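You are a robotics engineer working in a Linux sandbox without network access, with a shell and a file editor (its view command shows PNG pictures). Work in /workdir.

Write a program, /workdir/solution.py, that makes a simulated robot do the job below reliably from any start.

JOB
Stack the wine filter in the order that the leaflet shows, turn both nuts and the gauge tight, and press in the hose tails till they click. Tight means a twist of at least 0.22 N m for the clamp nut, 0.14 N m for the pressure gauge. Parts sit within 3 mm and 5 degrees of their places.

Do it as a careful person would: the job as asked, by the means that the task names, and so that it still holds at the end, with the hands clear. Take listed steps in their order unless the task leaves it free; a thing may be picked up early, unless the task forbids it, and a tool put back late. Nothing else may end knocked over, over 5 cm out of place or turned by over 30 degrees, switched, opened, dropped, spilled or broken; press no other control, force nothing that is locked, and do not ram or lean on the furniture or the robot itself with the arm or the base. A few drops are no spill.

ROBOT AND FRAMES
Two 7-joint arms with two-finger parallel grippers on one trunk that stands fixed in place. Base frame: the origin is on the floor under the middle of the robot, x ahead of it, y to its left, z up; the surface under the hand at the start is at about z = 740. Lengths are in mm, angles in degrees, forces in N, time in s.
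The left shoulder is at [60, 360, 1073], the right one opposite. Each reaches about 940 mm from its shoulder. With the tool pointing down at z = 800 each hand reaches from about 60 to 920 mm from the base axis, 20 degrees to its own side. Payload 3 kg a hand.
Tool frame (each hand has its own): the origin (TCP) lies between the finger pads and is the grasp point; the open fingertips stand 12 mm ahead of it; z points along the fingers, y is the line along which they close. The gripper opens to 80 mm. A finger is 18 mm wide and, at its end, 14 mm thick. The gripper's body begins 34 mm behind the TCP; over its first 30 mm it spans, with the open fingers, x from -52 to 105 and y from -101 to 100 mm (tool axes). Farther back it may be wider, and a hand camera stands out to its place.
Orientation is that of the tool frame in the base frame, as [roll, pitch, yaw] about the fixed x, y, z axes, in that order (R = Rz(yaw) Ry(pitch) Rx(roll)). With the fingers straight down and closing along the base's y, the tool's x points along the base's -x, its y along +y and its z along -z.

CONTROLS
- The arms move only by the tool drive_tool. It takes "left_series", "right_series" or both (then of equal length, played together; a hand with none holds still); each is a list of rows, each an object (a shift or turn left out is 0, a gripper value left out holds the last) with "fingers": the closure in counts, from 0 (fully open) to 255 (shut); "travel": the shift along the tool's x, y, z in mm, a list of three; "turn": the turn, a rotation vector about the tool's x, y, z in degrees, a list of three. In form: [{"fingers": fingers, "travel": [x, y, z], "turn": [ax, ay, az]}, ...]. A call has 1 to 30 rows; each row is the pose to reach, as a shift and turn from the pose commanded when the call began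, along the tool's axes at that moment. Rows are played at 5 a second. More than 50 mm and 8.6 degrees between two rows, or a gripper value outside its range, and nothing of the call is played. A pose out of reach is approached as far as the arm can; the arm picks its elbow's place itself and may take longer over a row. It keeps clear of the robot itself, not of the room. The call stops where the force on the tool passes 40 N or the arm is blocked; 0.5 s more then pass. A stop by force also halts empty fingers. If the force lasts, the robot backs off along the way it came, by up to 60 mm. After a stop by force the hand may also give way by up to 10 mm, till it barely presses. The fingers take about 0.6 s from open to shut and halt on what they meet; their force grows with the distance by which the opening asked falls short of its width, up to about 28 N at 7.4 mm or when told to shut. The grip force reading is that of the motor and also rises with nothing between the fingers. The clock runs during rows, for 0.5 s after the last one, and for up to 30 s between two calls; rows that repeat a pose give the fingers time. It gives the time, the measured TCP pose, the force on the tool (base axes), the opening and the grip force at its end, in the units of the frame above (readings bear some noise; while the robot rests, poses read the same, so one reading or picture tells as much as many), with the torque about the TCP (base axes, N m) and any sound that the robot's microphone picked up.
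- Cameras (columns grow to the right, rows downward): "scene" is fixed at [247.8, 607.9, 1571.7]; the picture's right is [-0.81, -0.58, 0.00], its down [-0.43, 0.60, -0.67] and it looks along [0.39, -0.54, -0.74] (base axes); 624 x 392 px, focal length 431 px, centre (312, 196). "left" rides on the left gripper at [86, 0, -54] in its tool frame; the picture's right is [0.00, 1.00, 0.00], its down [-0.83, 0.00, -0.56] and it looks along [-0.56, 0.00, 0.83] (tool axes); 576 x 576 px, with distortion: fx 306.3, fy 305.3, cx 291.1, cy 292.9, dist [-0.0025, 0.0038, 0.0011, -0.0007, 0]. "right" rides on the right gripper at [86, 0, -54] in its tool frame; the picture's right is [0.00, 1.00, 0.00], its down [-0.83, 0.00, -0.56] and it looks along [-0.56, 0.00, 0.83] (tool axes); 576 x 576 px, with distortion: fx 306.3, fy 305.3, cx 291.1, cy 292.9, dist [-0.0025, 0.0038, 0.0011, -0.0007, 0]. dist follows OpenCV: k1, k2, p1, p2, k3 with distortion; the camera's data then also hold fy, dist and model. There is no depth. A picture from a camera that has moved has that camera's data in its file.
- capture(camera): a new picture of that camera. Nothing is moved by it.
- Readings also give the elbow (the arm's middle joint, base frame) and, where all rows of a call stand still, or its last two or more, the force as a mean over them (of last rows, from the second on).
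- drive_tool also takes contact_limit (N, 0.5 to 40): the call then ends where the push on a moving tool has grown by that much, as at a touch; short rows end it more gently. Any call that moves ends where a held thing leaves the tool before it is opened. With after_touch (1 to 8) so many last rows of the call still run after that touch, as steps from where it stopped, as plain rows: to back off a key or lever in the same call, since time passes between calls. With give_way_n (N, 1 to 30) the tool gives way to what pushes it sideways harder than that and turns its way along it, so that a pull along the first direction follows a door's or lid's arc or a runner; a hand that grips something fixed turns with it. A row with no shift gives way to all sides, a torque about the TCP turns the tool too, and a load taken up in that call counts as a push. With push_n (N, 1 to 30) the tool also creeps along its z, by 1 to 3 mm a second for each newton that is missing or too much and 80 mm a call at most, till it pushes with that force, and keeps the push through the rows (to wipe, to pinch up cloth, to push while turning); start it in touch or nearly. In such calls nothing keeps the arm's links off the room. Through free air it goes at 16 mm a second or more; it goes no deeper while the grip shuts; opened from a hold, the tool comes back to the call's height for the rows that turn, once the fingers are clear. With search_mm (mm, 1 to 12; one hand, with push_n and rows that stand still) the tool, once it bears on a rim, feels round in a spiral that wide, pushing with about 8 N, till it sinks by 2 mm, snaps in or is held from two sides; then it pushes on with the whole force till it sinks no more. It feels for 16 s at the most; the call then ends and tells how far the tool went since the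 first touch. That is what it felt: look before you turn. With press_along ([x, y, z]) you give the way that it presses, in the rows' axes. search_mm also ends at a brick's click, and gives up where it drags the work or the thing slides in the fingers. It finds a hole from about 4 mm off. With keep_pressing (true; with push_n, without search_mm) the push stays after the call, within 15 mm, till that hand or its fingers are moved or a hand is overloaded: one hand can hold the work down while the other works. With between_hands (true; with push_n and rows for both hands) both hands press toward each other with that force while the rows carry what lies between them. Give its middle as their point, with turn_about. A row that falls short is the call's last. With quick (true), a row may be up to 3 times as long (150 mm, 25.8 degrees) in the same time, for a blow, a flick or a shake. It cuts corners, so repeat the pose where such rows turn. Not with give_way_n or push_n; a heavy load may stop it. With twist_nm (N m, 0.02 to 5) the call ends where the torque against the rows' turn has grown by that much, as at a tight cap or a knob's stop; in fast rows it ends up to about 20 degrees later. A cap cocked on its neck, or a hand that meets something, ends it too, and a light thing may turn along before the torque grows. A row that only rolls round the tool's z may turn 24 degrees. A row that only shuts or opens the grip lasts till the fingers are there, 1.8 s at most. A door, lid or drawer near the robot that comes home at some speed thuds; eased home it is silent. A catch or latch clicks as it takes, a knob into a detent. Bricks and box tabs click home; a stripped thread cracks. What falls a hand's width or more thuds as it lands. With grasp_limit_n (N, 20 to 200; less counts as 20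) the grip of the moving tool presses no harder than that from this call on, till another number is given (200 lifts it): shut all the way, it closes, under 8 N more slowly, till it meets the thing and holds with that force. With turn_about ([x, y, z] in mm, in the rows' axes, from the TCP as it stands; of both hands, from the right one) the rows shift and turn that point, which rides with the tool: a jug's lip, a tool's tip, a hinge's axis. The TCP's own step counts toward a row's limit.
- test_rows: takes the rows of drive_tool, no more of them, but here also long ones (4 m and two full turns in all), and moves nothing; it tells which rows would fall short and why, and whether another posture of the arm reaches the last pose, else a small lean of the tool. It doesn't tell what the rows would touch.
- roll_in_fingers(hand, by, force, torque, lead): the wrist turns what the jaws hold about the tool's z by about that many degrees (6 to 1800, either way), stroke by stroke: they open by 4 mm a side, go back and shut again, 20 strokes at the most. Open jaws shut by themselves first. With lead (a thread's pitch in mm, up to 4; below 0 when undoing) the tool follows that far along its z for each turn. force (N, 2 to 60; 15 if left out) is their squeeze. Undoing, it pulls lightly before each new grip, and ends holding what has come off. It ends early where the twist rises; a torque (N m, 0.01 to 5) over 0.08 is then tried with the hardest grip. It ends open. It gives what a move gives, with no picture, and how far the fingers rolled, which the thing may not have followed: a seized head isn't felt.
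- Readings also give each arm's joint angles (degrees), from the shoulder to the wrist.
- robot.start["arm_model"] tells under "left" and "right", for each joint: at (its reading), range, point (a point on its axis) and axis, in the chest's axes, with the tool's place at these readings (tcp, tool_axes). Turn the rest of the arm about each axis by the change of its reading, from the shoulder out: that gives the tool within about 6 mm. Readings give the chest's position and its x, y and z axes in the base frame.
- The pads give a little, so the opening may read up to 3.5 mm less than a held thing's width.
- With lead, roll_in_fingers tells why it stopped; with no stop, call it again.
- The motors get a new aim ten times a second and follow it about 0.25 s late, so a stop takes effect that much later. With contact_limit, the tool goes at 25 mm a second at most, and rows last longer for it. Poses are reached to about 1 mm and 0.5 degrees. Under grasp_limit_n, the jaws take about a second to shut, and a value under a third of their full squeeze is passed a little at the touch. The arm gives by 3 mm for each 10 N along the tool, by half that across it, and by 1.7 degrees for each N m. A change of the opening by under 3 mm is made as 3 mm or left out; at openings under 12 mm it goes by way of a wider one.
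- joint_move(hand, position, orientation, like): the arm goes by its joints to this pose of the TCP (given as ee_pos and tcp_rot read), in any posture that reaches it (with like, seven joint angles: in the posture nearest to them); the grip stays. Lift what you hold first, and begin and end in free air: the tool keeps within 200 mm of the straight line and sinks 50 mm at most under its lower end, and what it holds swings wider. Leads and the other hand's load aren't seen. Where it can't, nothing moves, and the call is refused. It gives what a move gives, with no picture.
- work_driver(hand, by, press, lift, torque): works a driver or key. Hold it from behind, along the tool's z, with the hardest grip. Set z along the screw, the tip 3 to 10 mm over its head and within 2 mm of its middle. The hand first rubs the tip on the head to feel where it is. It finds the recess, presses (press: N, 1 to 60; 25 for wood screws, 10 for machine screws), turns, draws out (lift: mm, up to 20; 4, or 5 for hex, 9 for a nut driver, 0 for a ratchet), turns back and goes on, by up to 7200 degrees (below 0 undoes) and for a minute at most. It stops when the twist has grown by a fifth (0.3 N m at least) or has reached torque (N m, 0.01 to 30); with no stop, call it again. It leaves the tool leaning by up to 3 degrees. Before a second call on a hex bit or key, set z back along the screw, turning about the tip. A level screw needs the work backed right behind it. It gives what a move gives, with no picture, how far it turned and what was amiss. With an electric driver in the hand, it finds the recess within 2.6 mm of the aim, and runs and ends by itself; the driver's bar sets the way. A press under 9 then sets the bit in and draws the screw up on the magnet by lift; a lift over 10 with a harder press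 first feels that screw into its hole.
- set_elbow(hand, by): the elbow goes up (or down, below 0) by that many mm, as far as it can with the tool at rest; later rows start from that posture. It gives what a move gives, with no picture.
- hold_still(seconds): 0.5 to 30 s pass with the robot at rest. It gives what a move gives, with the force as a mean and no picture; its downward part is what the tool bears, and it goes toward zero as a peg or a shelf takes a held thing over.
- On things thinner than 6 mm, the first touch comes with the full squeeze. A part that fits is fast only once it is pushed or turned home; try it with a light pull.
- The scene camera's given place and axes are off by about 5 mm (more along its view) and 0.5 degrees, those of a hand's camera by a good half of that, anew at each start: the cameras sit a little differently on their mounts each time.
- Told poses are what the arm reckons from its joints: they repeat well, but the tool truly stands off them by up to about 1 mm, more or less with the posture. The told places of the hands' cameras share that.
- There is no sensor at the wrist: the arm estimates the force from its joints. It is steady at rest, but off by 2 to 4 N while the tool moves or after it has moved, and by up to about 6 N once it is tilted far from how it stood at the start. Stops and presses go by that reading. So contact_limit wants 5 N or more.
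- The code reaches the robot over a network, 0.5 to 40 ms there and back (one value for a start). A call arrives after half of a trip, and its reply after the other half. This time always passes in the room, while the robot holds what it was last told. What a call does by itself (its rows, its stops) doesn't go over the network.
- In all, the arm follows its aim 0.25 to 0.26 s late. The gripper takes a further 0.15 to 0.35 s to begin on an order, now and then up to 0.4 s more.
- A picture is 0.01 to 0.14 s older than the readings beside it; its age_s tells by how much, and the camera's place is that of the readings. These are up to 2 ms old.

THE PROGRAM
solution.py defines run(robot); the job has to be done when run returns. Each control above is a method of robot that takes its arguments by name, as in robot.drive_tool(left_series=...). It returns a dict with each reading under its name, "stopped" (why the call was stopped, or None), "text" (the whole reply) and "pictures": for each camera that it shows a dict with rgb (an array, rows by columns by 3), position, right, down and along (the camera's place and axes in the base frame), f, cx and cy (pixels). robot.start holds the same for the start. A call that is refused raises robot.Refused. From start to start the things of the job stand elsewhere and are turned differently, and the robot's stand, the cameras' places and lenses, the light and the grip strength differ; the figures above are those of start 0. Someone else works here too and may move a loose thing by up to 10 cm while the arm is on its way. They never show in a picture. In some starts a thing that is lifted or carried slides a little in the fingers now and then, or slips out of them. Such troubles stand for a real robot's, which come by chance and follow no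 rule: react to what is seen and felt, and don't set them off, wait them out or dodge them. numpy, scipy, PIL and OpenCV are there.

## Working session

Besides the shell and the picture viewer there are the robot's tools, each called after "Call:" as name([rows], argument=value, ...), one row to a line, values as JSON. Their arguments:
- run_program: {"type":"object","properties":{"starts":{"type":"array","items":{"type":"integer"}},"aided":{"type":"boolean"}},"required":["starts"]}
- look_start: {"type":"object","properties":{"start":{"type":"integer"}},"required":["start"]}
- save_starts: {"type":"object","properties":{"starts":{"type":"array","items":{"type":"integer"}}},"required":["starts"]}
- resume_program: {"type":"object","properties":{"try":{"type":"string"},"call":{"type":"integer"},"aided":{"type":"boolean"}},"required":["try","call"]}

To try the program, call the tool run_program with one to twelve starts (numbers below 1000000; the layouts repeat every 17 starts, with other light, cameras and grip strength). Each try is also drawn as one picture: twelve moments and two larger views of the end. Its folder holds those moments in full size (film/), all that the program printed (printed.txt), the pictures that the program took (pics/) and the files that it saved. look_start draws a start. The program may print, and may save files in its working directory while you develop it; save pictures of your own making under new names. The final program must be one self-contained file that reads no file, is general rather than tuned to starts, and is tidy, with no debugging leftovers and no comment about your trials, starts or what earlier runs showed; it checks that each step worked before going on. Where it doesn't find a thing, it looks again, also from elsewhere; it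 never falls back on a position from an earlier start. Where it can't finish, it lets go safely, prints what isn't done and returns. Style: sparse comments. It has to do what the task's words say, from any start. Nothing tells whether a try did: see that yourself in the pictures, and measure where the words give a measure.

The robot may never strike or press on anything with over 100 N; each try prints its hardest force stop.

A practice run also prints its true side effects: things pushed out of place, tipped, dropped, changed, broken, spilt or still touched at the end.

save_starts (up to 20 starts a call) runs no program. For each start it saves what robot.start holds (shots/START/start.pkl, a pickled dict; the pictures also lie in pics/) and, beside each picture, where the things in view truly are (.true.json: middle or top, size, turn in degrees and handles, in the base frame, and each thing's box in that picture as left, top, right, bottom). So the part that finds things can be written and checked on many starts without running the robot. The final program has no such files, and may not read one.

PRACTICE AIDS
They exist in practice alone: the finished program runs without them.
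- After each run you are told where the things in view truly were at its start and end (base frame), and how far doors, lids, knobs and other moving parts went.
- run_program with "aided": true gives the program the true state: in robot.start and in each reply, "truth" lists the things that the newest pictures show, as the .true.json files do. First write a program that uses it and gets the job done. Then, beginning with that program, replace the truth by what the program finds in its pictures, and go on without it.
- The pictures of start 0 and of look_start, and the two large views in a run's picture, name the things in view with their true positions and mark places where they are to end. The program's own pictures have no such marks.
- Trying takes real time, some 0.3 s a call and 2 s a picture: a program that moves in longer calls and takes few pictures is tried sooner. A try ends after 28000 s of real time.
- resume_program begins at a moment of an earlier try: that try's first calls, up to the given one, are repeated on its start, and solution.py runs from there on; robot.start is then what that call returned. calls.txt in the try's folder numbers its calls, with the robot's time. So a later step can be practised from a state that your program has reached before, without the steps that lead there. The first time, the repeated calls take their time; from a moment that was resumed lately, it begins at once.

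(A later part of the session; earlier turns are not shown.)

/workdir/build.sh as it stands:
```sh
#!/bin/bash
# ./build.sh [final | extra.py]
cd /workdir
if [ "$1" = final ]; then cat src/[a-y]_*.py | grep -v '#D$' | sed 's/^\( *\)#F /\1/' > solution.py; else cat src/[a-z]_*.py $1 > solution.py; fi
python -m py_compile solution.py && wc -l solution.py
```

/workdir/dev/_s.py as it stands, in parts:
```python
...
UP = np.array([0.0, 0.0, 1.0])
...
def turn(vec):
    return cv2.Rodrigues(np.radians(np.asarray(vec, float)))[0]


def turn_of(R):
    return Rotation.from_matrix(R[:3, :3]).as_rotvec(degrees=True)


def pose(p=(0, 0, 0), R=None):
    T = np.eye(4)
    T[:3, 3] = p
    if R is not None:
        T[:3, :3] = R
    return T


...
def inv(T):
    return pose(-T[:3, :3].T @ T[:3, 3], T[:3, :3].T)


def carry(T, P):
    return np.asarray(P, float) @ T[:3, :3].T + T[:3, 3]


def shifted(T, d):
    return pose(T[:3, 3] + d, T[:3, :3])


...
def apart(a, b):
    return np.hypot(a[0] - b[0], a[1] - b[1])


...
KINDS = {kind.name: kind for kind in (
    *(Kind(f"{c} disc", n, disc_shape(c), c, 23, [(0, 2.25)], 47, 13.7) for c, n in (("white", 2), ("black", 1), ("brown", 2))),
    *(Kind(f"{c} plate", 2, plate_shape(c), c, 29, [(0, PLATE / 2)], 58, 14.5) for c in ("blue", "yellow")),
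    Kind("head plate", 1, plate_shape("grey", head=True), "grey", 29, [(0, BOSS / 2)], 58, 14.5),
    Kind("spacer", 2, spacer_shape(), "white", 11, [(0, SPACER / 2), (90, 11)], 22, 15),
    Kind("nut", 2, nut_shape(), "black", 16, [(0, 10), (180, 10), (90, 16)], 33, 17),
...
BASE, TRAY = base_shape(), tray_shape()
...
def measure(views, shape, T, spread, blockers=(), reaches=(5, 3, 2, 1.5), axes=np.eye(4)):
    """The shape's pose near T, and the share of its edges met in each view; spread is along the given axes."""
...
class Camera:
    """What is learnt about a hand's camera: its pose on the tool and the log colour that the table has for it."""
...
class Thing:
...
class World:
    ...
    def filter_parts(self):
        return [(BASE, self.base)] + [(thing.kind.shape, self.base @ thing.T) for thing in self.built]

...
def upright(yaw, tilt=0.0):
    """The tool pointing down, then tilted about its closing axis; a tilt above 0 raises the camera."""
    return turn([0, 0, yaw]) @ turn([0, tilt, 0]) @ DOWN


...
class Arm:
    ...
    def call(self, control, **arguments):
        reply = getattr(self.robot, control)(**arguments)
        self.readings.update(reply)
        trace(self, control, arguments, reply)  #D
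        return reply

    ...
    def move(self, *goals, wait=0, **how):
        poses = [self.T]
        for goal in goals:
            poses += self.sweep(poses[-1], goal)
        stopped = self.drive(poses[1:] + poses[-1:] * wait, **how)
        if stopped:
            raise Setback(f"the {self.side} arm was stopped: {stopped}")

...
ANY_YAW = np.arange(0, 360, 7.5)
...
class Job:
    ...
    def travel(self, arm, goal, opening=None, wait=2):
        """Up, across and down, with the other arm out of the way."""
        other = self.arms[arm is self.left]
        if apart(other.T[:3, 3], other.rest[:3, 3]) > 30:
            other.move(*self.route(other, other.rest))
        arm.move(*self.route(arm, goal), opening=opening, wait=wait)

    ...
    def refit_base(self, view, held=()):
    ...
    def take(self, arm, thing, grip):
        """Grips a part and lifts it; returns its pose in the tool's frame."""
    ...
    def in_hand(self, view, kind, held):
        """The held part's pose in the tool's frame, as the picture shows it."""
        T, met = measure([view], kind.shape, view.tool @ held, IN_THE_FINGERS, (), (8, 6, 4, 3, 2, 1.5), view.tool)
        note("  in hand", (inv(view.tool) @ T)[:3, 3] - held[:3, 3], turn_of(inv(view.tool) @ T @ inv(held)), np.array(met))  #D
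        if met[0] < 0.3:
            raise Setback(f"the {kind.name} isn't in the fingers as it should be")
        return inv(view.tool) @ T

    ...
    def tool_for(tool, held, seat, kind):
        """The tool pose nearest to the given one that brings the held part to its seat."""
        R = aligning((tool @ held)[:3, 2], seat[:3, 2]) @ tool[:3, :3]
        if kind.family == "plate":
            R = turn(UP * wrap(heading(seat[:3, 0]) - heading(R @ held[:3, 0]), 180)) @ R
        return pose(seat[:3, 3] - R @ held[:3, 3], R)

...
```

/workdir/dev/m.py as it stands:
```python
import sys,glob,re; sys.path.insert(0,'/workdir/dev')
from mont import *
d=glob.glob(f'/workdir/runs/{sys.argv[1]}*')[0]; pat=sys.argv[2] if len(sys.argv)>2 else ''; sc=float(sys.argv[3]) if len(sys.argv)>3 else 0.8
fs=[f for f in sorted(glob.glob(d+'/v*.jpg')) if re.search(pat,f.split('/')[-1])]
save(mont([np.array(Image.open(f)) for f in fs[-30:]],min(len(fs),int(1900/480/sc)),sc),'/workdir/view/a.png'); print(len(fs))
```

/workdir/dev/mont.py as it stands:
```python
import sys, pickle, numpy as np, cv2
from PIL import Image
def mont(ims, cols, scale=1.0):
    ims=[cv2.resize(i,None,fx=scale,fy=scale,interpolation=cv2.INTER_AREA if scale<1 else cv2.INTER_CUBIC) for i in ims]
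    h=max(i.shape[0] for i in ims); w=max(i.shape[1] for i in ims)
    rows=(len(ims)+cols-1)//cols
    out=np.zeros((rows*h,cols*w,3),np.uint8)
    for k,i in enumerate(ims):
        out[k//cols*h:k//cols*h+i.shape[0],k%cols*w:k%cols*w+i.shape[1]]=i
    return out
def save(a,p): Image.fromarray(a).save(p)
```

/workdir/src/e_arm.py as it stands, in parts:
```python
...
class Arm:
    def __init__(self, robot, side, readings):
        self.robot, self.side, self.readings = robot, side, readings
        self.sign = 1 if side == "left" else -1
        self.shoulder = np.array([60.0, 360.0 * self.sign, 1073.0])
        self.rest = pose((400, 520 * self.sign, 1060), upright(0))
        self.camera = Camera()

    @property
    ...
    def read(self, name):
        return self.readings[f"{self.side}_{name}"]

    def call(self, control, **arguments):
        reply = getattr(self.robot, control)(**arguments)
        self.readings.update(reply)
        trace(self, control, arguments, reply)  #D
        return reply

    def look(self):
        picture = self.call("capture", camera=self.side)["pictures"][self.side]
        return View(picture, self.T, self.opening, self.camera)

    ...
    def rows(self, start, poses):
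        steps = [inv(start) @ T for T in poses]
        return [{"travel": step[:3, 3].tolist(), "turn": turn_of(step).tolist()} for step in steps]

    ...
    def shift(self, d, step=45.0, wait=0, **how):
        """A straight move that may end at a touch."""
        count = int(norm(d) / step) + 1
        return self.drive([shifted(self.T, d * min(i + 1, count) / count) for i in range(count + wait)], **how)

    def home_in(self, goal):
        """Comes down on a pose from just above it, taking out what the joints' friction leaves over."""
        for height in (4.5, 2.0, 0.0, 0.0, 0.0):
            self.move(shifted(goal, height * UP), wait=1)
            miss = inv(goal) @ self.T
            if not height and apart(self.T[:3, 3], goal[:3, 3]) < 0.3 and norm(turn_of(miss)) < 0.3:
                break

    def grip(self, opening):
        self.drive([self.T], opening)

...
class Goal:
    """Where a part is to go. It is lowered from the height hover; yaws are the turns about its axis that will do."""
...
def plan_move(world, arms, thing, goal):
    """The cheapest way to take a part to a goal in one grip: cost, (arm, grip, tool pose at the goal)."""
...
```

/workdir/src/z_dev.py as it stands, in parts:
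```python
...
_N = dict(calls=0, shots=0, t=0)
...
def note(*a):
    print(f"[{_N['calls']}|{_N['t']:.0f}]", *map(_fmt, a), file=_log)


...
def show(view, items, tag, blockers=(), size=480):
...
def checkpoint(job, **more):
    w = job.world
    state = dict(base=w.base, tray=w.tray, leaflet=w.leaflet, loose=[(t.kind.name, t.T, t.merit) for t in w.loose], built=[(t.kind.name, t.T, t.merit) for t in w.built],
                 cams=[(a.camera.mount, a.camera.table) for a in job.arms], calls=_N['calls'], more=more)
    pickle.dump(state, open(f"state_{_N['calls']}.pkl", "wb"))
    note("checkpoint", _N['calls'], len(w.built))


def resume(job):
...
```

```bash
cd /workdir && for r in 011 013; do grep -B7 -A2 "  over" runs/${r}_start0/log.txt | grep -E "drive|over|down" | sed -e 's/ w .*//' -e "s/{'contact_limit': 6}/CL/" -e 's/\] \[.*\]$/]/' | cut -c1-130; done | awk 'NR<=100'
```

```text
[51|98]     . r drive 2   [662.1 -49.4 792.2]y30.0l[-1.2  -0.12] F [-0.5 -0.4  0.7]
[52|99]     . r drive 2   [662.2 -49.7 790. ]y30.5l[-0.77  0.13] F [-0.4 -0.1  0.1]
[53|100]     . r drive 2   [662.3 -48.  788.3]y30.0l[-1.2  -0.12] F [ 0.2 -0.1  0.4]
[54|101]     . r drive 2   [662.3 -49.7 788.2]y30.0l[-0.77  0.13] F [0.4 0.  0.4]
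[55|102]     . r drive 2   [662.1 -49.5 787.3]y30.0l[-1.15 -0.2 ] F [0.  0.2 0.4]
[55|102]   over [ 0.01 -0.22  1.83]
[56|103]     . r drive 1  CL [662.  -49.5 785.6]y30.1l[-1.12 -0.07] F [-0.2  0.   0.5]
[56|103]   down [-0.09 -0.22  4.63]
[71|121]     . r drive 2   [662.9 -48.3 899.3]y75.0l[-0.22 -0.04] F [-0.4 -0.1 -0.6]
[72|122]     . r drive 2   [662.9 -49.6 897.3]y75.5l[-0.61 -0.36] F [-1.  -0.3 -0.2]
[73|123]     . r drive 2   [662.9 -48.3 895.6]y75.0l[-0.92  0.04] F [-0.8  0.1 -0.3]
[74|124]     . r drive 2   [662.7 -48.6 895.1]y75.0l[-0.22 -0.04] F [-1.  -0.2 -0.7]
[75|125]     . r drive 2   [662.9 -48.4 895.1]y75.0l[-0.92  0.04] F [-1.3  0.2 -0.9]
[75|125]   over [0.02 0.24 2.37]
[76|130]     . r drive 3  CL [663.3 -48.5 786.3]y75.1l[-0.7   0.08] F [-0.8  0.2 -0.1]
[76|130]   down [0.42 0.14 0.77]
[91|150]     . r drive 2   [662.6 -49.6 807.9]y45.0l[-0.42  0.57] F [-0.1 -0.5  0.2]
[92|151]     . r drive 2   [662.5 -49.8 805.9]y45.0l[-0.42  0.57] F [-0.3 -0.6  0.2]
[93|152]     . r drive 2   [662.2 -49.2 803.4]y45.5l[-0.01  0.85] F [-0.3 -0.6  0.1]
[94|153]     . r drive 2   [661.5 -49.9 803.4]y45.0l[-0.42  0.57] F [-0.7 -0.7  0. ]
[95|154]     . r drive 2   [662.2 -49.3 803.3]y45.0l[-0.42  0.57] F [-0.8 -0.7 -0.1]
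[95|154]   over [-0.01  0.19  2.26]
[96|155]     . r drive 1  CL [662.6 -49.3 800.4]y45.0l[-0.42  0.57] F [-0.8 -0.6  0.9]
[96|155]   down [0.39 0.19 3.86]
[112|178]     . l drive 2   [662.4 -49.9 900.6]y-74.6l[0.19 0.05] F [-1.2  3.4 -1.2]
[113|179]     . l drive 2   [662.4 -49.1 898. ]y-74.6l[0.53 0.35] F [-0.1  3.4  0.2]
[114|180]     . l drive 2   [662.8 -50.1 895.6]y-74.6l[0.53 0.35] F [-1.5  3.3 -1.1]
[115|181]     . l drive 2   [663.1 -48.4 896.4]y-75.1l[0.17 0.15] F [-0.5  2.7 -0.2]
[116|182]     . l drive 2   [662.7 -50.  896.1]y-74.6l[0.19 0.05] F [-0.9  4.  -0.2]
[116|182]   over [-0.08 -0.37  2.54]
[117|187]     . l drive 3  CL [663.1 -49.5 801.4]y-74.6l[0.17 0.15] F [-0.3  2.8  1.2]
[117|187]   down [0.32 0.13 0.24]
[130|206]     . r drive 1   [ 601.9 -454.8  810. ]y30.0l[-0.05  0.09] F [-0.4 -0.5  0.4]
[131|210]     . r drive 19   [660.9 -49.9 830.7]y45.0l[0.14 0.  ] F [0.1 0.2 0.7]
[133|211]     . r drive 2   [662.  -50.  822.6]y45.0l[-0.49  0.78] F [-0.9 -0.6  0.9]
[134|212]     . r drive 2   [662.2 -49.8 820.5]y45.0l[-0.07  1.06] F [-0.5 -0.4  0.8]
[135|213]     . r drive 2   [662.2 -49.7 818.4]y45.0l[-0.07  1.06] F [-0.5 -0.4  0.6]
[135|213]   over [0.19 0.01 2.64]
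[136|214]     . r drive 1  CL [662.2 -49.9 815.5]y45.0l[-0.07  1.06] F [-0.5 -0.8  0.7]
[136|214]   down [ 0.19 -0.19  4.24]
[152|237]     . l drive 2   [662.7 -49.8 900.7]y-75.0l[ 0. -0.] F [-0.4  2.3 -0.7]
[153|238]     . l drive 2   [663.4 -50.8 898.4]y-75.0l[ 0.75 -0.11] F [-2.5  1.9 -0.1]
[154|239]     . l drive 2   [662.5 -49.  896.6]y-75.0l[0.43 0.32] F [-1.5  2.7 -0.4]
[155|240]     . l drive 2   [662.9 -50.  896.1]y-75.0l[ 0. -0.] F [-0.3  3.7 -0.4]
[156|241]     . l drive 2   [662.8 -50.  895.8]y-75.0l[ 0.3  -0.33] F [-1.4  4.  -0.7]
[156|241]   over [-0.14 -0.07  1.97]
[157|245]     . l drive 2  CL [662.9 -50.2 816.9]y-75.1l[ 0.3  -0.34] F [-0.1  2.9  1.7]
[157|245]   down [-0.04 -0.27  0.67]
[173|268]     . r drive 2   [662.5 -50.  838.3]y45.2l[-0.64  0.35] F [-0.7 -0.7  0.8]
[174|269]     . r drive 2   [661.3 -48.7 834.7]y44.8l[-0.42  0.57] F [-0.8 -0.1  0.6]
[175|270]     . r drive 2   [662.  -50.  833.1]y44.8l[-0.7   0.99] F [-0.8 -0.1  0.6]
[176|271]     . r drive 2   [662.1 -50.1 833.4]y44.8l[-0.42  0.57] F [-0.7 -0.1  0.5]
[177|272]     . r drive 2   [661.4 -49.2 833.2]y45.3l[-0.43  0.56] F [-0.6 -0.1  0.1]
[177|272]   over [-0.48  0.38  2.41]
[178|273]     . r drive 1  CL [662.  -49.1 830.1]y45.3l[-0.5   0.49] F [-0.5  0.2  0.9]
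[178|273]   down [0.12 0.48 3.81]
[194|298]     . l drive 2   [663.  -49.5 900.7]y-104.7l[-19.35   5.08] F [-1.2  1.7  0.8]
[195|299]     . l drive 2   [664.2 -48.5 898.4]y-104.3l[-19.12   5.15] F [-1.8  3.  -0.4]
[196|300]     . l drive 2   [663.2 -49.3 895.8]y-104.3l[-19.12   5.15] F [-1.4  2.4 -1. ]
[197|300]     . l drive 2   [663.5 -48.5 896.3]y-104.8l[-19.75   5.5 ] F [-0.8  4.3 -0.8]
[198|301]     . l drive 2   [663.3 -49.5 895.9]y-104.8l[-19.05   5.42] F [-0.6  3.4  1.6]
[198|301]   over [-0.11 -0.46  2.28]
[199|305]     . l drive 2  CL [663.2 -49.1 832.2]y-104.5l[-19.31   5.21] F [-0.9  4.   0.2]
[199|305]   down [-0.21 -0.06  1.38]
[215|328]     . r drive 2   [661.8 -50.1 852.2]y44.5l[-0.71  0.15] F [-0.3 -0.6  0. ]
[216|329]     . r drive 2   [662.4 -49.8 849.7]y45.0l[-0.71  0.14] F [-0.5 -0.1 -0.2]
[217|330]     . r drive 2   [662.1 -49.2 847.4]y45.0l[-0.92  0.49] F [-0.6 -0.2 -0.3]
[218|331]     . r drive 2   [661.8 -49.5 848.3]y45.0l[-0.64  0.07] F [-0.5 -0.1 -0.4]
[219|332]     . r drive 2   [661.6 -49.4 847. ]y44.5l[-0.64  0.08] F [-0.7 -0.3 -0.3]
[219|332]   over [-0.47  0.32  1.82]
[220|333]     . r drive 1  CL [662.8 -50.3 845.3]y44.5l[-0.42  0.15] F [-1.1 -1.   0.5]
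[220|333]   down [ 0.73 -0.58  4.62]
[235|350]     . r drive 2   [661.8 -49.2 914.1]y34.8l[-0.36 -0.01] F [-1.1  0.  -1.6]
[236|352]     . r drive 2   [661.9 -49.  910.8]y34.8l[-0.36 -0.01] F [-1.5  0.3 -2.1]
[237|352]     . r drive 2   [662.3 -49.6 908.7]y34.3l[0.05 0.28] F [-0.3  0.9 -2.6]
[238|353]     . r drive 2   [662.3 -49.6 909.1]y34.8l[-0.36 -0.01] F [-0.2  0.4 -2.4]
[239|354]     . r drive 2   [660.7 -49.4 908.4]y34.8l[-0.36 -0.01] F [-0.2  0.6 -2.4]
[239|354]   over [-1.18  0.01  2.09]
[240|357]     . r drive 2  CL [661.8 -49.  859.5]y34.8l[-0.36 -0.01] F [ 0.2 -0.4 -2. ]
[240|357]   down [-0.08  0.41  1.19]
[255|380]     . r drive 2   [662.7  15.4 901.6]y30.3l[-0.68  0.76] F [ 0.  -0.5 -0.7]
[256|381]     . r drive 2   [663.2  16.6 898.6]y29.8l[-0.92  1.2 ] F [ 0.3 -0.6 -0.2]
[257|382]     . r drive 2   [663.   16.8 896.8]y30.3l[-0.68  0.76] F [ 0.8 -0.6 -0.6]
[258|383]     . r drive 2   [662.3  16.4 895.5]y29.8l[-0.92  1.2 ] F [ 0.5 -1.1 -0.4]
[259|384]     . r drive 2   [663.2  15.6 897. ]y30.3l[-0.68  0.76] F [ 0.7 -1.4 -0.5]
[259|384]   over [ 0.52 -0.72  2.95]
[260|386]     . r drive 1  CL [663.1  15.8 861.1]y30.3l[-0.68  0.76] F [ 0.6 -0.1  0.2]
[260|386]   down [ 0.42 -0.52  0.75]
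[275|406]     . r drive 2   [ 663.2 -114.5  901.1]y90.0l[ 9. -0.] F [-0.4 -0.3  0.3]
[276|407]     . r drive 2   [ 662.9 -116.   897.6]y90.5l[9.5  0.38] F [-1.2 -0.1  0.1]
[277|408]     . r drive 2   [ 663.2 -114.5  896. ]y90.0l[ 9.1 -0. ] F [-0.8 -0.3  0.1]
[278|409]     . r drive 2   [ 662.1 -115.   896.2]y90.0l[9.5 0.3] F [-0.6 -0.2  0.3]
[279|410]     . r drive 2   [ 663.5 -115.2  895.8]y90.0l[9.1 0. ] F [-0.7 -0.6  0. ]
[279|410]   over [ 0.54 -0.07  2.32]
[280|411]     . r drive 1  CL [ 663.6 -115.4  892.2]y90.0l[9.1 0. ] F [-0.4 -0.5 -0.7]
[280|411]   down [ 0.64 -0.27 32.42]
[295|432]     . r drive 2   [662.9  16.1 903.5]y29.7l[-0.17 -0.1 ] F [ 0.3 -0.9 -0.4]
[296|433]     . r drive 2   [663.4  17.  900.5]y30.1l[-0.11  0.4 ] F [-0.1 -0.9 -0.5]
[297|434]     . r drive 2   [662.9  16.1 899.4]y30.1l[-0.11  0.4 ] F [ 0.  -0.8 -0.4]
[298|435]     . r drive 2   [662.6  16.1 898.5]y30.1l[-0.25 -0.37] F [ 0.1 -0.8 -1. ]
```

```bash
cd /workdir && cat > dev/x1.py <<'E'


def run(robot):
    J = Job(robot); rng = np.random.default_rng(0)
    def rel(arm, d, R=None, rows=2):
        T = arm.T; row = {"travel": (T[:3, :3].T @ d).tolist(), "turn": [0, 0, 0] if R is None else turn_of(T[:3, :3].T @ R).tolist()}
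        arm.call("drive_tool", **{f"{arm.side}_series": [row] * rows})
    res = {}
    for arm, p, yaw in ((J.right, (660, -50, 930), 30), (J.right, (610, 100, 930), 75), (J.left, (660, -50, 930), -75)):
        J.travel(arm, pose(np.add(p, (0, 0, 60)), upright(yaw)))
        for rep in range(4):
            for name, heights, gain, rot in (("B", (9, 6, 3, 0), 1, 1), ("C", (9, 6, 3, 0), 0.6, 1), ("D", (15, 10, 5, 0), 0.8, 2), ("E", (6, 4, 2, 0), 0.8, 0)):
                arm.move(pose(np.add(p, (*rng.normal(0, 25, 2), 60)), upright(yaw + rng.normal(0, 8))), pose(np.add(p, (0, 0, 20)), upright(yaw)), wait=2)
                goal = pose(np.add(p, (*rng.normal(0, 0.8, 2), 0)), turn(rng.normal(0, 0.4, 3)) @ upright(yaw))
                errs = []
                for i, h in enumerate(heights):
                    d = goal[:3, 3] + h * UP - arm.T[:3, 3]
                    if i: d[:2] *= gain
                    rel(arm, d, goal[:3, :3] if i < rot else None)
                    errs.append(apart(arm.T[:3, 3], goal[:3, 3]))
                rel(arm, -4 * UP); errs.append(apart(arm.T[:3, 3], goal[:3, 3]))
                errs += list(np.abs(turn_of(arm.T @ inv(goal))))
                note("RES", name, np.array(errs)); res.setdefault(name, []).append(errs)
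    for k, v in res.items(): print(k, np.mean(v, 0), np.max(v, 0))
E
./build.sh dev/x1.py
```

```text
1353 solution.py
```

Call:
run_program(starts=[0])

```text
start 0: the program ran to its end; ended at 322 s after 293 calls; force stops 0; side effects: none; picture: runs/017_start0/film.png
truly, at the start (base frame, mm): white filter disc middle [601.0, -385.0, 759.0], turned -90.0 degrees; blue filter plate middle [548.0, 311.0, 747.0], turned 15.0 degrees; white filter disc middle [664.0, -350.0, 759.0], turned -90.0 degrees; yellow filter plate middle [762.0, 24.0, 747.0], turned -90.0 degrees; black filter disc middle [601.0, -455.0, 759.0], turned -90.0 degrees; blue filter plate middle [542.0, 131.0, 747.0], turned 38.0 degrees; brown filter disc middle [601.0, -315.0, 759.0], turned -90.0 degrees; yellow filter plate middle [731.0, 376.0, 747.0], turned -104.0 degrees; brown filter disc middle [664.0, -420.0, 759.0], turned -90.0 degrees; head plate middle [796.0, -181.0, 753.0], turned -95.0 degrees; spacer middle [742.0, -420.0, 753.0], turned -162.0 degrees; spacer middle [854.0, -355.0, 748.0], turned 146.0 degrees; clamp nut middle [616.0, -611.0, 750.0], turned 69.0 degrees; clamp nut middle [508.0, -421.0, 750.0], turned -66.0 degrees; pressure gauge middle [746.0, -517.0, 760.0], turned 180.0 degrees; red hose tail middle [520.0, -287.0, 751.0], turned 16.0 degrees
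truly, at the end (base frame, mm): white filter disc middle [601.0, -385.0, 759.0], turned -90.0 degrees; blue filter plate middle [548.0, 311.0, 747.0], turned 15.0 degrees; white filter disc middle [664.0, -350.0, 759.0], turned -90.0 degrees; yellow filter plate middle [762.0, 24.0, 747.0], turned -90.0 degrees; black filter disc middle [601.0, -455.0, 759.0], turned -90.0 degrees; blue filter plate middle [542.0, 131.0, 747.0], turned 38.0 degrees; brown filter disc middle [601.0, -315.0, 759.0], turned -90.0 degrees; yellow filter plate middle [731.0, 376.0, 747.0], turned -104.0 degrees; brown filter disc middle [664.0, -420.0, 759.0], turned -90.0 degrees; head plate middle [796.0, -181.0, 753.0], turned -95.0 degrees; spacer middle [742.0, -420.0, 753.0], turned -162.0 degrees; spacer middle [854.0, -355.0, 748.0], turned 146.0 degrees; clamp nut middle [616.0, -611.0, 750.0], turned 69.0 degrees; clamp nut middle [508.0, -421.0, 750.0], turned -66.0 degrees; pressure gauge middle [746.0, -517.0, 760.0], turned 180.0 degrees; red hose tail middle [520.0, -287.0, 751.0], turned 16.0 degrees
B [0.53 0.51 0.66 0.39 0.43 0.17 0.12 0.16] [0.99 0.88 1.09 0.91 1.07 0.41 0.29 0.43]
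C [0.57 0.42 0.43 0.45 0.47 0.16 0.11 0.18] [0.97 0.98 0.76 0.98 0.84 0.39 0.22 0.29]
D [0.45 0.45 0.58 0.46 0.46 0.14 0.19 0.14] [0.88 0.94 1.12 0.96 0.81 0.39 0.41 0.28]
E [0.38 0.49 0.4  0.35 0.34 0.36 0.36 0.43] [0.82 1.37 0.72 0.91 0.83 0.81 0.67 0.91]
```

```bash
cd /workdir && grep RES runs/017_start0/log.txt | cut -d' ' -f3- | sort -s -k1,1 | paste - - | cut -c1-150; sed -n 3,32p runs/017_start0/log.txt | cut -c1-75
```

```text
B [0.26 0.43 0.79 0.62 0.42 0.24 0.18 0.08]	B [0.99 0.46 0.68 0.91 1.07 0.3  0.06 0.  ]
B [0.64 0.33 0.52 0.28 0.47 0.02 0.06 0.27]	B [0.23 0.12 0.12 0.12 0.24 0.06 0.13 0.43]
B [0.76 0.42 0.33 0.3  0.2  0.17 0.19 0.28]	B [0.48 0.59 0.66 0.26 0.54 0.41 0.29 0.09]
B [0.65 0.69 0.49 0.56 0.49 0.23 0.   0.13]	B [0.53 0.88 1.   0.28 0.11 0.23 0.02 0.11]
B [0.22 0.47 0.55 0.25 0.57 0.06 0.16 0.24]	B [0.75 0.79 0.89 0.32 0.22 0.14 0.12 0.07]
B [0.55 0.67 0.79 0.25 0.3  0.09 0.05 0.05]	B [0.35 0.21 1.09 0.54 0.57 0.04 0.12 0.2 ]
C [0.28 0.46 0.41 0.4  0.69 0.15 0.19 0.29]	C [0.83 0.36 0.65 0.56 0.41 0.15 0.22 0.29]
C [0.16 0.25 0.06 0.14 0.33 0.02 0.1  0.2 ]	C [0.86 0.22 0.54 0.92 0.4  0.18 0.13 0.24]
C [0.34 0.57 0.6  0.53 0.81 0.08 0.01 0.05]	C [0.91 0.56 0.76 0.98 0.84 0.1  0.1  0.06]
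C [0.59 0.6  0.49 0.46 0.36 0.19 0.07 0.08]	C [0.17 0.06 0.1  0.1  0.05 0.39 0.1  0.06]
C [0.66 0.98 0.28 0.25 0.06 0.27 0.02 0.12]	C [0.97 0.07 0.42 0.51 0.78 0.01 0.05 0.29]
C [0.64 0.42 0.38 0.28 0.3  0.19 0.12 0.26]	C [0.43 0.51 0.45 0.27 0.56 0.22 0.2  0.16]
D [0.45 0.19 0.42 0.27 0.56 0.31 0.18 0.04]	D [0.16 0.12 0.07 0.26 0.26 0.   0.14 0.04]
D [0.6  0.58 0.6  0.69 0.51 0.08 0.19 0.28]	D [0.19 0.44 0.69 0.54 0.54 0.08 0.22 0.13]
D [0.88 0.45 0.83 0.32 0.42 0.39 0.1  0.27]	D [0.16 0.16 0.04 0.28 0.28 0.23 0.22 0.02]
D [0.06 0.37 0.23 0.23 0.06 0.06 0.41 0.22]	D [0.7  0.88 1.12 0.82 0.5  0.18 0.18 0.08]
D [0.86 0.94 0.87 0.57 0.71 0.11 0.09 0.23]	D [0.04 0.11 0.85 0.96 0.78 0.2  0.3  0.21]
D [0.77 0.75 0.83 0.26 0.81 0.01 0.17 0.11]	D [0.49 0.42 0.43 0.29 0.14 0.06 0.08 0.04]
E [0.49 0.42 0.57 0.37 0.28 0.01 0.23 0.28]	E [0.47 0.31 0.39 0.26 0.14 0.78 0.63 0.3 ]
E [0.34 0.27 0.46 0.34 0.28 0.05 0.47 0.91]	E [0.11 0.11 0.1  0.11 0.3  0.48 0.67 0.3 ]
E [0.18 0.18 0.26 0.1  0.11 0.26 0.52 0.76]	E [0.43 0.52 0.2  0.12 0.29 0.45 0.6  0.52]
E [0.27 0.17 0.36 0.85 0.83 0.81 0.26 0.37]	E [0.3  1.06 0.57 0.7  0.57 0.37 0.32 0.34]
E [0.37 0.42 0.34 0.2  0.27 0.13 0.16 0.2 ]	E [0.82 0.97 0.65 0.91 0.69 0.17 0.17 0.27]
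E [0.49 1.37 0.72 0.26 0.27 0.21 0.1  0.81]	E [0.26 0.13 0.18 0.04 0.04 0.55 0.13 0.05]
[3|8]     . r drive 4   [660.3 -50.1 950.3]y30.2l[-0.05  0.09] F [-1.2 -0.1
[4|9]     . r drive 2   [660.2 -50.2 939.2]y30.2l[0.38 0.34] F [-1.9 -0.3  
[5|10]     . r drive 2   [660.1 -50.  936. ]y30.2l[0.38 0.34] F [-1.5  0.2 
[6|11]     . r drive 2   [659.3 -50.5 933.3]y30.2l[0.38 0.34] F [-1.4 -0.1 
[7|12]     . r drive 2   [660.7 -50.5 929.3]y30.2l[0.38 0.34] F [-1.3  0.4 
[8|13]     . r drive 2   [660.5 -50.4 925.6]y30.3l[0.38 0.34] F [-1.6  0.5 
[8|13] RES B [0.26 0.43 0.79 0.62 0.42 0.24 0.18 0.08]
[9|15]     . r drive 6   [660.5 -50.1 950.1]y30.0l[-0.19  0.12] F [-1.1  0.
[10|16]     . r drive 2   [659.8 -51.7 938.5]y29.9l[ 0.06 -0.31] F [-1.5 -0
[11|16]     . r drive 2   [659.6 -51.7 936.6]y30.0l[ 0.06 -0.31] F [-1.7 -0
[12|17]     . r drive 2   [659.8 -52.2 932.7]y29.9l[ 0.06 -0.31] F [-2.  -0
[13|18]     . r drive 2   [660.4 -51.7 929.7]y29.9l[ 0.06 -0.31] F [-1.4  0
[14|19]     . r drive 2   [660.7 -51.7 926.1]y30.0l[ 0.06 -0.31] F [-1.5 -0
[14|19] RES C [0.28 0.46 0.41 0.4  0.69 0.15 0.19 0.29]
[15|21]     . r drive 5   [659.8 -50.1 950. ]y29.6l[-0.21 -0.24] F [-0.7 -1
[16|22]     . r drive 2   [660.4 -50.  945.3]y30.1l[ 0.42 -0.33] F [-0.7 -0
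[17|23]     . r drive 2   [661.  -50.2 939.5]y30.1l[ 0.86 -0.08] F [-0.5 -0
[18|24]     . r drive 2   [661.2 -50.3 935.1]y30.1l[ 0.86 -0.08] F [-0.2 -0
[19|24]     . r drive 2   [661.1 -50.1 929.9]y30.1l[ 0.86 -0.08] F [ 0.4 -0
[20|26]     . r drive 2   [661.3 -49.8 926. ]y30.1l[ 0.86 -0.08] F [ 0.1 -0
[20|26] RES D [0.45 0.19 0.42 0.27 0.56 0.31 0.18 0.04]
[21|27]     . r drive 5   [659.8 -50.1 950.2]y30.2l[ 0.1  -0.17] F [-0.1 -1
[22|28]     . r drive 2   [658.9 -50.7 936. ]y30.2l[ 0.19 -0.12] F [ 0.6 -1
[23|29]     . r drive 2   [659.  -50.7 934. ]y30.2l[ 0.1  -0.17] F [ 0.6 -1
[24|30]     . r drive 2   [659.7 -50.  932.1]y30.2l[ 0.1  -0.17] F [ 0.4 -1
[25|31]     . r drive 2   [659.1 -50.7 929.9]y30.2l[ 0.1  -0.17] F [ 0.4 -1
[26|32]     . r drive 2   [659.1 -50.6 926. ]y30.2l[ 0.1  -0.17] F [ 0.5 -1
[26|32] RES E [0.49 0.42 0.57 0.37 0.28 0.01 0.23 0.28]
[27|33]     . r drive 5   [659.4 -49.2 949.8]y29.8l[-0.19  0.12] F [-0.9 -0
[28|34]     . r drive 2   [661.  -51.2 938.7]y30.6l[0.24 0.38] F [-0.6 -0.1
```

```bash
cd /workdir && python - <<'E'
s=open('src/e_arm.py').read()
i=s.index('    def home_in('); j=s.index('    def grip(')
s=s[:i]+'''    def home_in(self, goal, point=(0, 0, 0)):
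        """Brings a point of the tool down to within 2.5 mm over its place at the goal, taking out what the
        joints' friction leaves over."""
        self.move(shifted(goal, 8 * UP), wait=1)
        for height in (5, 2.5, 1, 0, 2, 0.5, 0):
            self.shift((carry(goal, point) + height * UP - carry(self.T, point)) * (0.7, 0.7, 1), wait=1)
            if height < 3 and apart(carry(goal, point), carry(self.T, point)) < 0.3:
                break

'''+s[j:]
s=s.replace('''        self.readings.update(reply)
''','''        self.readings.update(reply)
        self.heard += str(reply.get("sound", ""))
''').replace("        self.camera = Camera()\n","        self.camera, self.heard = Camera(), \"\"\n")
open('src/e_arm.py','w').write(s)
E
cat > dev/x1.py <<'E'


def tail_(r): return [l for l in r["text"].split("\n") if not l.startswith(("left", "right", "chest", "time", "truth"))]


def bring(self, kind):
    world = self.world
    seat, lead_in = self.seat(kind)
    hover = lead_in + 14
    goal = Goal(shifted(world.base @ seat, (4 if kind.family != "nut" else 8) * UP), ANY_YAW, hover, 62, lambda tool: 2 + 2 * tool[:3, 0] @ world.base[:3, 0])
    plans = [(*plan_move(world, self.arms, thing, goal), thing) for thing in world.loose if thing.kind is kind]
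    cost, plan, thing = min(plans, key=lambda plan: plan[0])
    note("PLAN", kind.name, thing.middle, cost, plan and (plan[0].side, plan[1].T, plan[1].width, plan[1].gap, plan[2]))
    arm, grip, tool = plan
    held = self.take(arm, thing, grip)
    tool = self.tool_for(tool, held, world.base @ seat, kind)
    self.travel(arm, shifted(tool, hover * UP), wait=3)
    view = arm.look()
    held = self.in_hand(view, kind, held)
    self.refit_base(view, [(kind.shape, view.tool @ held)])
    show(view, [(kind.shape, view.tool @ held), (BASE, world.base)], "hover", world.filter_parts()[1:])
    tool = self.tool_for(tool, held, world.base @ seat, kind)
    arm.home_in(shifted(tool, (lead_in + 2) * UP), held[:3, 3])
    note("  over", arm.T[:3, 3] - tool[:3, 3] - lead_in * UP, turn_of(arm.T @ inv(tool)))
    checkpoint(self, arm=arm.side, held=held, tool=tool, kind=kind.name)
    arm.shift((tool[2, 3] - 2.5 - arm.T[2, 3]) * UP, contact_limit=7)
    note("  down", arm.T[:3, 3] - tool[:3, 3], turn_of(arm.T @ inv(tool)))
    view = arm.look(); held = self.in_hand(view, kind, held); show(view, [(kind.shape, view.tool @ held)], "down")
    return arm, tool, held, seat


def run(robot):
    J = Job(robot); resume(J); m = J.more; arm = J.right; _N['calls'] = 312; world = J.world
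    world.built.append(Thing(KINDS['nut'], J.seat(KINDS['nut'])[0]))
    arm.move(shifted(arm.T, 40 * UP))
    for name in ("red tail", "gauge", "green tail"):
        kind = KINDS[name]
        arm, tool, held, seat = bring(J, kind)
        if name == "red tail":
            for limit in (12, 18, 25, 32):
                r = arm.call("drive_tool", **{f"{arm.side}_series": arm.rows(arm.T, [shifted(arm.T, -14 * UP)])}, contact_limit=limit); note(tail_(r))
                note("  pushed", arm.T[:3, 3] - tool[:3, 3], turn_of(arm.T @ inv(tool)))
                if "click" in r["text"]: break
            view = arm.look(); held = J.in_hand(view, kind, held); show(view, [(kind.shape, view.tool @ held)], "pushed")
        arm.grip(kind.width + 10)
        arm.move(shifted(arm.T, 45 * UP), wait=3)
        view = arm.look()
        J.refit_base(view, [(kind.shape, world.base @ seat)])
        T, met = measure([view], kind.shape, shifted(world.base @ seat, 3 * UP), (1, 1, 5, 3, 3, 2), world.filter_parts()[1:], (9, 7, 5, 3, 2, 1.5))
        note("  placed", (inv(world.base) @ T)[:3, 3] - seat[:3, 3], turn_of(inv(world.base) @ T @ inv(seat)), np.array(met))
        show(view, [(kind.shape, T)], "placed")
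        world.built.append(Thing(kind, inv(world.base) @ T))
        checkpoint(J)
E
./build.sh dev/x1.py
```

```text
1384 solution.py
```

Call:
resume_program(try="015_start0", call=312)

```text
start 0: the program crashed; ended at 690 s after 50 calls; force stops 0; side effects: none; picture: runs/018_start0/film.png
truly, at the start (base frame, mm): white filter disc middle [601.0, -385.0, 759.0], turned -90.0 degrees; blue filter plate middle [548.0, 311.0, 747.0], turned 15.0 degrees; white filter disc middle [664.0, -350.0, 759.0], turned -90.0 degrees; yellow filter plate middle [762.0, 24.0, 747.0], turned -90.0 degrees; black filter disc middle [601.0, -455.0, 759.0], turned -90.0 degrees; blue filter plate middle [542.0, 131.0, 747.0], turned 38.0 degrees; brown filter disc middle [601.0, -315.0, 759.0], turned -90.0 degrees; yellow filter plate middle [731.0, 376.0, 747.0], turned -104.0 degrees; brown filter disc middle [664.0, -420.0, 759.0], turned -90.0 degrees; head plate middle [796.0, -181.0, 753.0], turned -95.0 degrees; spacer middle [742.0, -420.0, 753.0], turned -162.0 degrees; spacer middle [854.0, -355.0, 748.0], turned 146.0 degrees; clamp nut middle [616.0, -611.0, 750.0], turned 69.0 degrees; clamp nut middle [508.0, -421.0, 750.0], turned -66.0 degrees; pressure gauge middle [746.0, -517.0, 760.0], turned 180.0 degrees; red hose tail middle [520.0, -287.0, 751.0], turned 16.0 degrees
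truly, at the end (base frame, mm): blue filter plate middle [663.0, -50.0, 809.0], turned -90.0 degrees; yellow filter plate middle [663.0, -49.0, 824.0], turned -90.0 degrees; blue filter plate middle [664.0, -49.0, 779.0], turned 90.0 degrees; yellow filter plate middle [664.0, -50.0, 794.0], turned -90.0 degrees; head plate middle [663.0, -49.0, 845.0], turned -90.0 degrees; spacer middle [663.0, 15.0, 854.0], turned -174.0 degrees; spacer middle [663.0, -114.0, 854.0], turned -137.0 degrees; clamp nut middle [663.0, 16.0, 872.0], turned 35.0 degrees; clamp nut middle [508.0, -421.0, 750.0], turned -66.0 degrees; pressure gauge middle [663.0, -49.0, 873.0], turned 55.0 degrees; red hose tail middle [598.0, 3.0, 784.0], turned 114.0 degrees; filter base middle [641.0, -49.0, 809.0], turned -90.0 degrees; leaflet middle [973.0, -17.0, 873.0], turned -98.0 degrees
Traceback (most recent call last):
  File "solution.py", line 1379, in run
    J.refit_base(view, [(kind.shape, world.base @ seat)])
    ~~~~~~~~~~~~^^^^^^^^^^^^^^^^^^^^^^^^^^^^^^^^^^^^^^^^^
  File "solution.py", line 1122, in refit_base
    raise Setback("the filter's base isn't where it was")
<run_path>.Setback: the filter's base isn't where it was
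```

```bash
cd /workdir && cat > dev/lg.sh <<'E'
#!/bin/bash
# lg.sh run [all]
f=$(ls -d /workdir/runs/$1*|head -1)/log.txt
if [ -z "$2" ]; then grep -v '     \. ' $f | cut -c1-220; else sed -e 's/ q \[[^]]*\]//' -e 's/; the commanded pose.*got//' -e 's/stopped in row \([0-9]*\) ([a-z]* hand): the force on the tool changed by as much as was asked/TOUCH \1/' -e 's/\] \[[^]]*\] w/] w/' $f | cut -c1-250; fi
E
chmod +x dev/lg.sh; dev/lg.sh 018 all; python dev/m.py 018 '' 0.65
```

```text
[313|621]     . r drive 1   [662.2  16.4 916.2]y50.9l[-0.42  0.6 ] F [ 0.9  0.2 -1.1] w 49.50 0.10  
[313|621] PLAN red tail [ 520.51 -286.35  750.8 ] 22.33 (right [ 521.46 -286.05  756.09]y-162.9l[-8.8  28.68] 21.60 9 [595.79   7.93 789.66]y112.7l[-55.35 -23.13])
[314|629]     . r drive 24 0  [ 523.1 -286.4  871.4]y-162.6l[-8.93 28.85] F [-0.8 -0.3 -0.1] w 79.60 0.10  
[316|632]     . r drive 4   [ 519.2 -285.9  797.6]y-163.5l[-8.69 28.4 ] F [-0.2  1.  -0.7] w 79.60 0.10  
[317|632]   sized red tail [ 519.19 -286.09  750.73] slope 90.24 [0.69 0.74]
[317|632]   laid [ 519.36 -286.04  750.78] [0.7  0.74]
[318|633]     . r drive 3 129  [ 520.3 -286.4  783.3]y-163.5l[-8.2  28.96] F [-0.3  0.3 -0.5] w 39.80 0.10  
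[319|634]     . r drive 1   [ 519.9 -285.5  776.2]y-163.5l[-8.64 28.62] F [-0.1  0.4 -0.3] w 39.80 0.10  
[320|635]     . r drive 1  {'contact_limit': 8} [ 520.3 -285.6  755.7]y-163.5l[-8.67 28.72] F [ 0.1  1.2 -0.2] w 39.80 0.00  
[321|636]     . r drive 1 255  [ 520.3 -285.5  755.7]y-163.5l[-8.64 28.62] F [ 0.5  1.6 -1. ] w 21.10 27.70  
[322|637]     . r drive 1   [ 520.3 -285.9  795.9]y-163.5l[-8.67 28.72] F [-0.1  0.2 -1.3] w 21.10 28.10  
[323|643]     . r drive 27   [596.7   7.5 811.6]y112.5l[-55.02 -22.64] F [-2.8 -0.8  1.4] w 21.10 28.50  
[324|643]   in hand [-1.51  0.04  0.82] [-0.02 -0.78 -0.13] [0.42]
[324|643]   base [662.59 -48.36 740.35]r[0.01 0.   0.37] moved [-0.4   0.39  0.09] [0.75]
[325|644]     . r drive 2   [595.4   8.7 808.9]y112.9l[-56.07 -24.02] F [-3.1 -1.9  1.1] w 21.10 27.80  
[326|645]     . r drive 2   [594.5   8.2 805.5]y112.8l[-56.12 -23.91] F [-2.8 -1.7  1.4] w 21.10 27.90  
[327|646]     . r drive 2   [595.6   7.3 803.4]y112.9l[-56.07 -24.02] F [-2.4 -1.4  1.2] w 21.10 27.80  
[328|647]     . r drive 2   [594.6   8.4 801.7]y112.8l[-56.12 -23.91] F [-2.3 -1.3  1.3] w 21.10 28.00  
[329|648]     . r drive 2   [595.2   7.7 800.8]y112.8l[-56.12 -23.91] F [-2.2 -1.1  1.6] w 21.10 28.10  
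[330|649]     . r drive 2   [595.5   9.1 803. ]y112.9l[-56.07 -24.02] F [-2.1 -1.1  1.5] w 21.10 27.60  
[331|650]     . r drive 2   [595.3   7.4 800.9]y112.8l[-56.12 -23.91] F [-1.9 -0.9  1.2] w 21.10 27.80  
[332|651]     . r drive 2   [594.7   8.5 800.8]y112.9l[-56.07 -24.02] F [-1.7 -1.1  1.2] w 21.10 28.20  
[332|651]   over [-0.52  0.45  2.06] [-0.14 -0.25  0.35]
[332|651] checkpoint 332 13
[333|652]     . r drive 1  {'contact_limit': 7} [595.2   7.5 792.7]y112.7l[-56.3  -24.01] F [-1.6 -1.8 -2.3] w 21.10 28.00 TOUCH 1 
[333|652]   down [-0.02 -0.55  5.26] [-0.31 -0.37  0.24]
[334|652]   in hand [ 0.24  0.02 -0.97] [0.   0.22 0.02] [0.47]
[335|653]     . r drive 1  {'contact_limit': 12} [595.1   7.2 790.8]y112.7l[-56.39 -24.05] F [-1.9 -3.5  2.2] w 21.10 28.00 TOUCH 1 
[335|653] ["TOUCH 1"]
[335|653]   pushed [-0.12 -0.85  3.36] [-0.4  -0.41  0.24]
[336|654]     . r drive 1  {'contact_limit': 18} [595.1   7.5 788.1]y112.5l[-56.6  -24.06] F [-1.7 -1.9 -3.4] w 21.10 28.10 TOUCH 1 
[336|654] ["TOUCH 1"]
[336|654]   pushed [-0.12 -0.55  0.66] [-0.55 -0.57  0.11]
[337|656]     . r drive 1  {'contact_limit': 25} [595.4   7.5 785.8]y112.3l[-56.55 -23.66] F [-3.1 -2.7  0.7] w 21.10 28.40 TOUCH 1 {'heard': 'snap'}
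[337|656] ['heard: snap', "TOUCH 1"]
[337|656]   pushed [ 0.18 -0.55 -1.64] [-0.4  -0.4  -0.16]
[338|657]     . r drive 1  {'contact_limit': 32} [595.5   7.4 785.7]y112.8l[-56.39 -24.04] F [-2.1 -2.7  0.7] w 21.10 27.80 TOUCH 1 
[338|657] ["TOUCH 1"]
[338|657]   pushed [ 0.28 -0.65 -1.74] [-0.42 -0.36  0.25]
[339|657]   in hand [ 2.17  0.17 -0.53] [-0.06  1.03 -0.44] [0.46]
[340|658]     . r drive 1 154  [594.8   7.8 784.4]y112.8l[-56.39 -24.04] F [-1.9 -2.2  0.8] w 32.00 0.00  
[341|660]     . r drive 4   [595.1   8.6 829.9]y112.8l[-56.39 -24.04] F [-2.8 -1.   0.5] w 32.00 0.20  
[342|660]   base [662.64 -48.13 740.51]r[0.01 0.   0.37] moved [0.04 0.22 0.17] [0.77]
[342|660]   placed [ 2.12 -0.8  11.9 ] [-2.47 -3.67  0.01] [0.43]
[342|660] checkpoint 342 14
[342|660] PLAN gauge [ 749.76 -514.84  760.  ] 16.02 (right [ 749.69 -527.34  760.  ]y-90.3l[37.   -0.19] 40 9 [662.64 -48.17 884.21]y67.9l[ 49.11 -19.96])
[343|667]     . r drive 26 0  [ 712.8 -403.5  953.3]y-42.9l[15.28 -5.51] F [0.4 0.5 0.4] w 80.00 0.00  
[344|670]     . r drive 11 0  [ 749.  -528.3  873.7]y-90.2l[37.2   0.23] F [-0.6  0.2  0.7] w 80.00 0.10  
[346|671]     . r drive 4   [ 746.6 -527.9  801.5]y-90.2l[37.1  -0.49] F [-1.8  0.8  1.1] w 80.00 0.00  
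[347|671]   sized gauge [ 746.42 -515.65  759.14] slope 92.84 [0.71 0.62]
[347|671]   laid [ 746.34 -515.93  759.97] [0.59 0.47]
[348|673]     . r drive 3 70  [ 746.1 -528.5  787.1]y-90.3l[36.8  -0.04] F [-1.4  0.7 -0.1] w 58.10 0.10  
[349|673]     . r drive 1   [ 746.7 -528.6  779.5]y-90.4l[36.8  -0.15] F [-1.1  0.9  0.7] w 58.10 0.20  
[350|675]     . r drive 1  {'contact_limit': 8} [ 746.1 -528.   760.3]y-90.6l[37.2  -0.39] F [-1.8  0.3  0.8] w 58.10 0.00  
[351|677]     . r drive 1 255  [ 745.8 -528.1  760. ]y-90.6l[37.2  -0.39] F [-2.2  0.2  1.2] w 39.00 28.30  
[352|677]     . r drive 1   [ 745.7 -527.9  799.7]y-90.7l[37.2  -0.35] F [-1.4  1.9 -1.1] w 39.00 27.90  
[353|684]     . r drive 30   [662.2 -48.6 903.7]y67.6l[ 48.92 -19.86] F [-1.9  0.4  0.6] w 39.00 28.10  
[354|684]   in hand [ 0.36 -0.16 -0.52] [ 0.    2.03 -0.02] [0.56]
[354|684]   base [663.15 -48.06 739.93]r[-0.06 -0.03  0.29] moved [ 0.51  0.07 -0.58] [0.63]
[355|685]     . r drive 2   [662.4 -49.  897.6]y68.3l[ 51.02 -20.28] F [-1.7 -0.2  0.6] w 39.00 28.00  
[356|686]     . r drive 2   [662.7 -48.6 896. ]y68.3l[ 51.02 -20.28] F [-1.8  0.4  0.8] w 39.00 27.90  
[357|687]     . r drive 2   [662.4 -48.7 892.5]y68.3l[ 51.02 -20.28] F [-1.8  0.2  0.7] w 39.00 28.00  
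[357|687]   over [-0.22 -0.09  4.33] [ 0.06 -0.13  0.4 ]
[357|687] checkpoint 357 14
[358|688]     . r drive 1  {'contact_limit': 7} [662.6 -47.7 885. ]y68.2l[ 51.12 -20.3 ] F [-1.3  0.5  1.4] w 39.00 28.10 TOUCH 1 
[358|688]   down [-0.02  0.91  5.83] [ 0.18 -0.11  0.38]
[359|688]   in hand [ 0.93 -0.11 -0.89] [ 0.05  1.66 -0.36] [0.39]
[360|689]     . r drive 1 96  [662.6 -47.7 885. ]y68.2l[ 51.03 -20.26] F [-1.4  0.1  1.3] w 49.90 0.00  
[361|690]     . r drive 4   [662.7 -48.8 929.8]y68.2l[ 51.03 -20.26] F [-2.1  0.9  0.1] w 49.90 0.10  
[362|690]   base [663.08 -48.63 739.73]r[-0.02 -0.01  0.24] moved [-0.06 -0.57 -0.2 ] [0.23]
8
```

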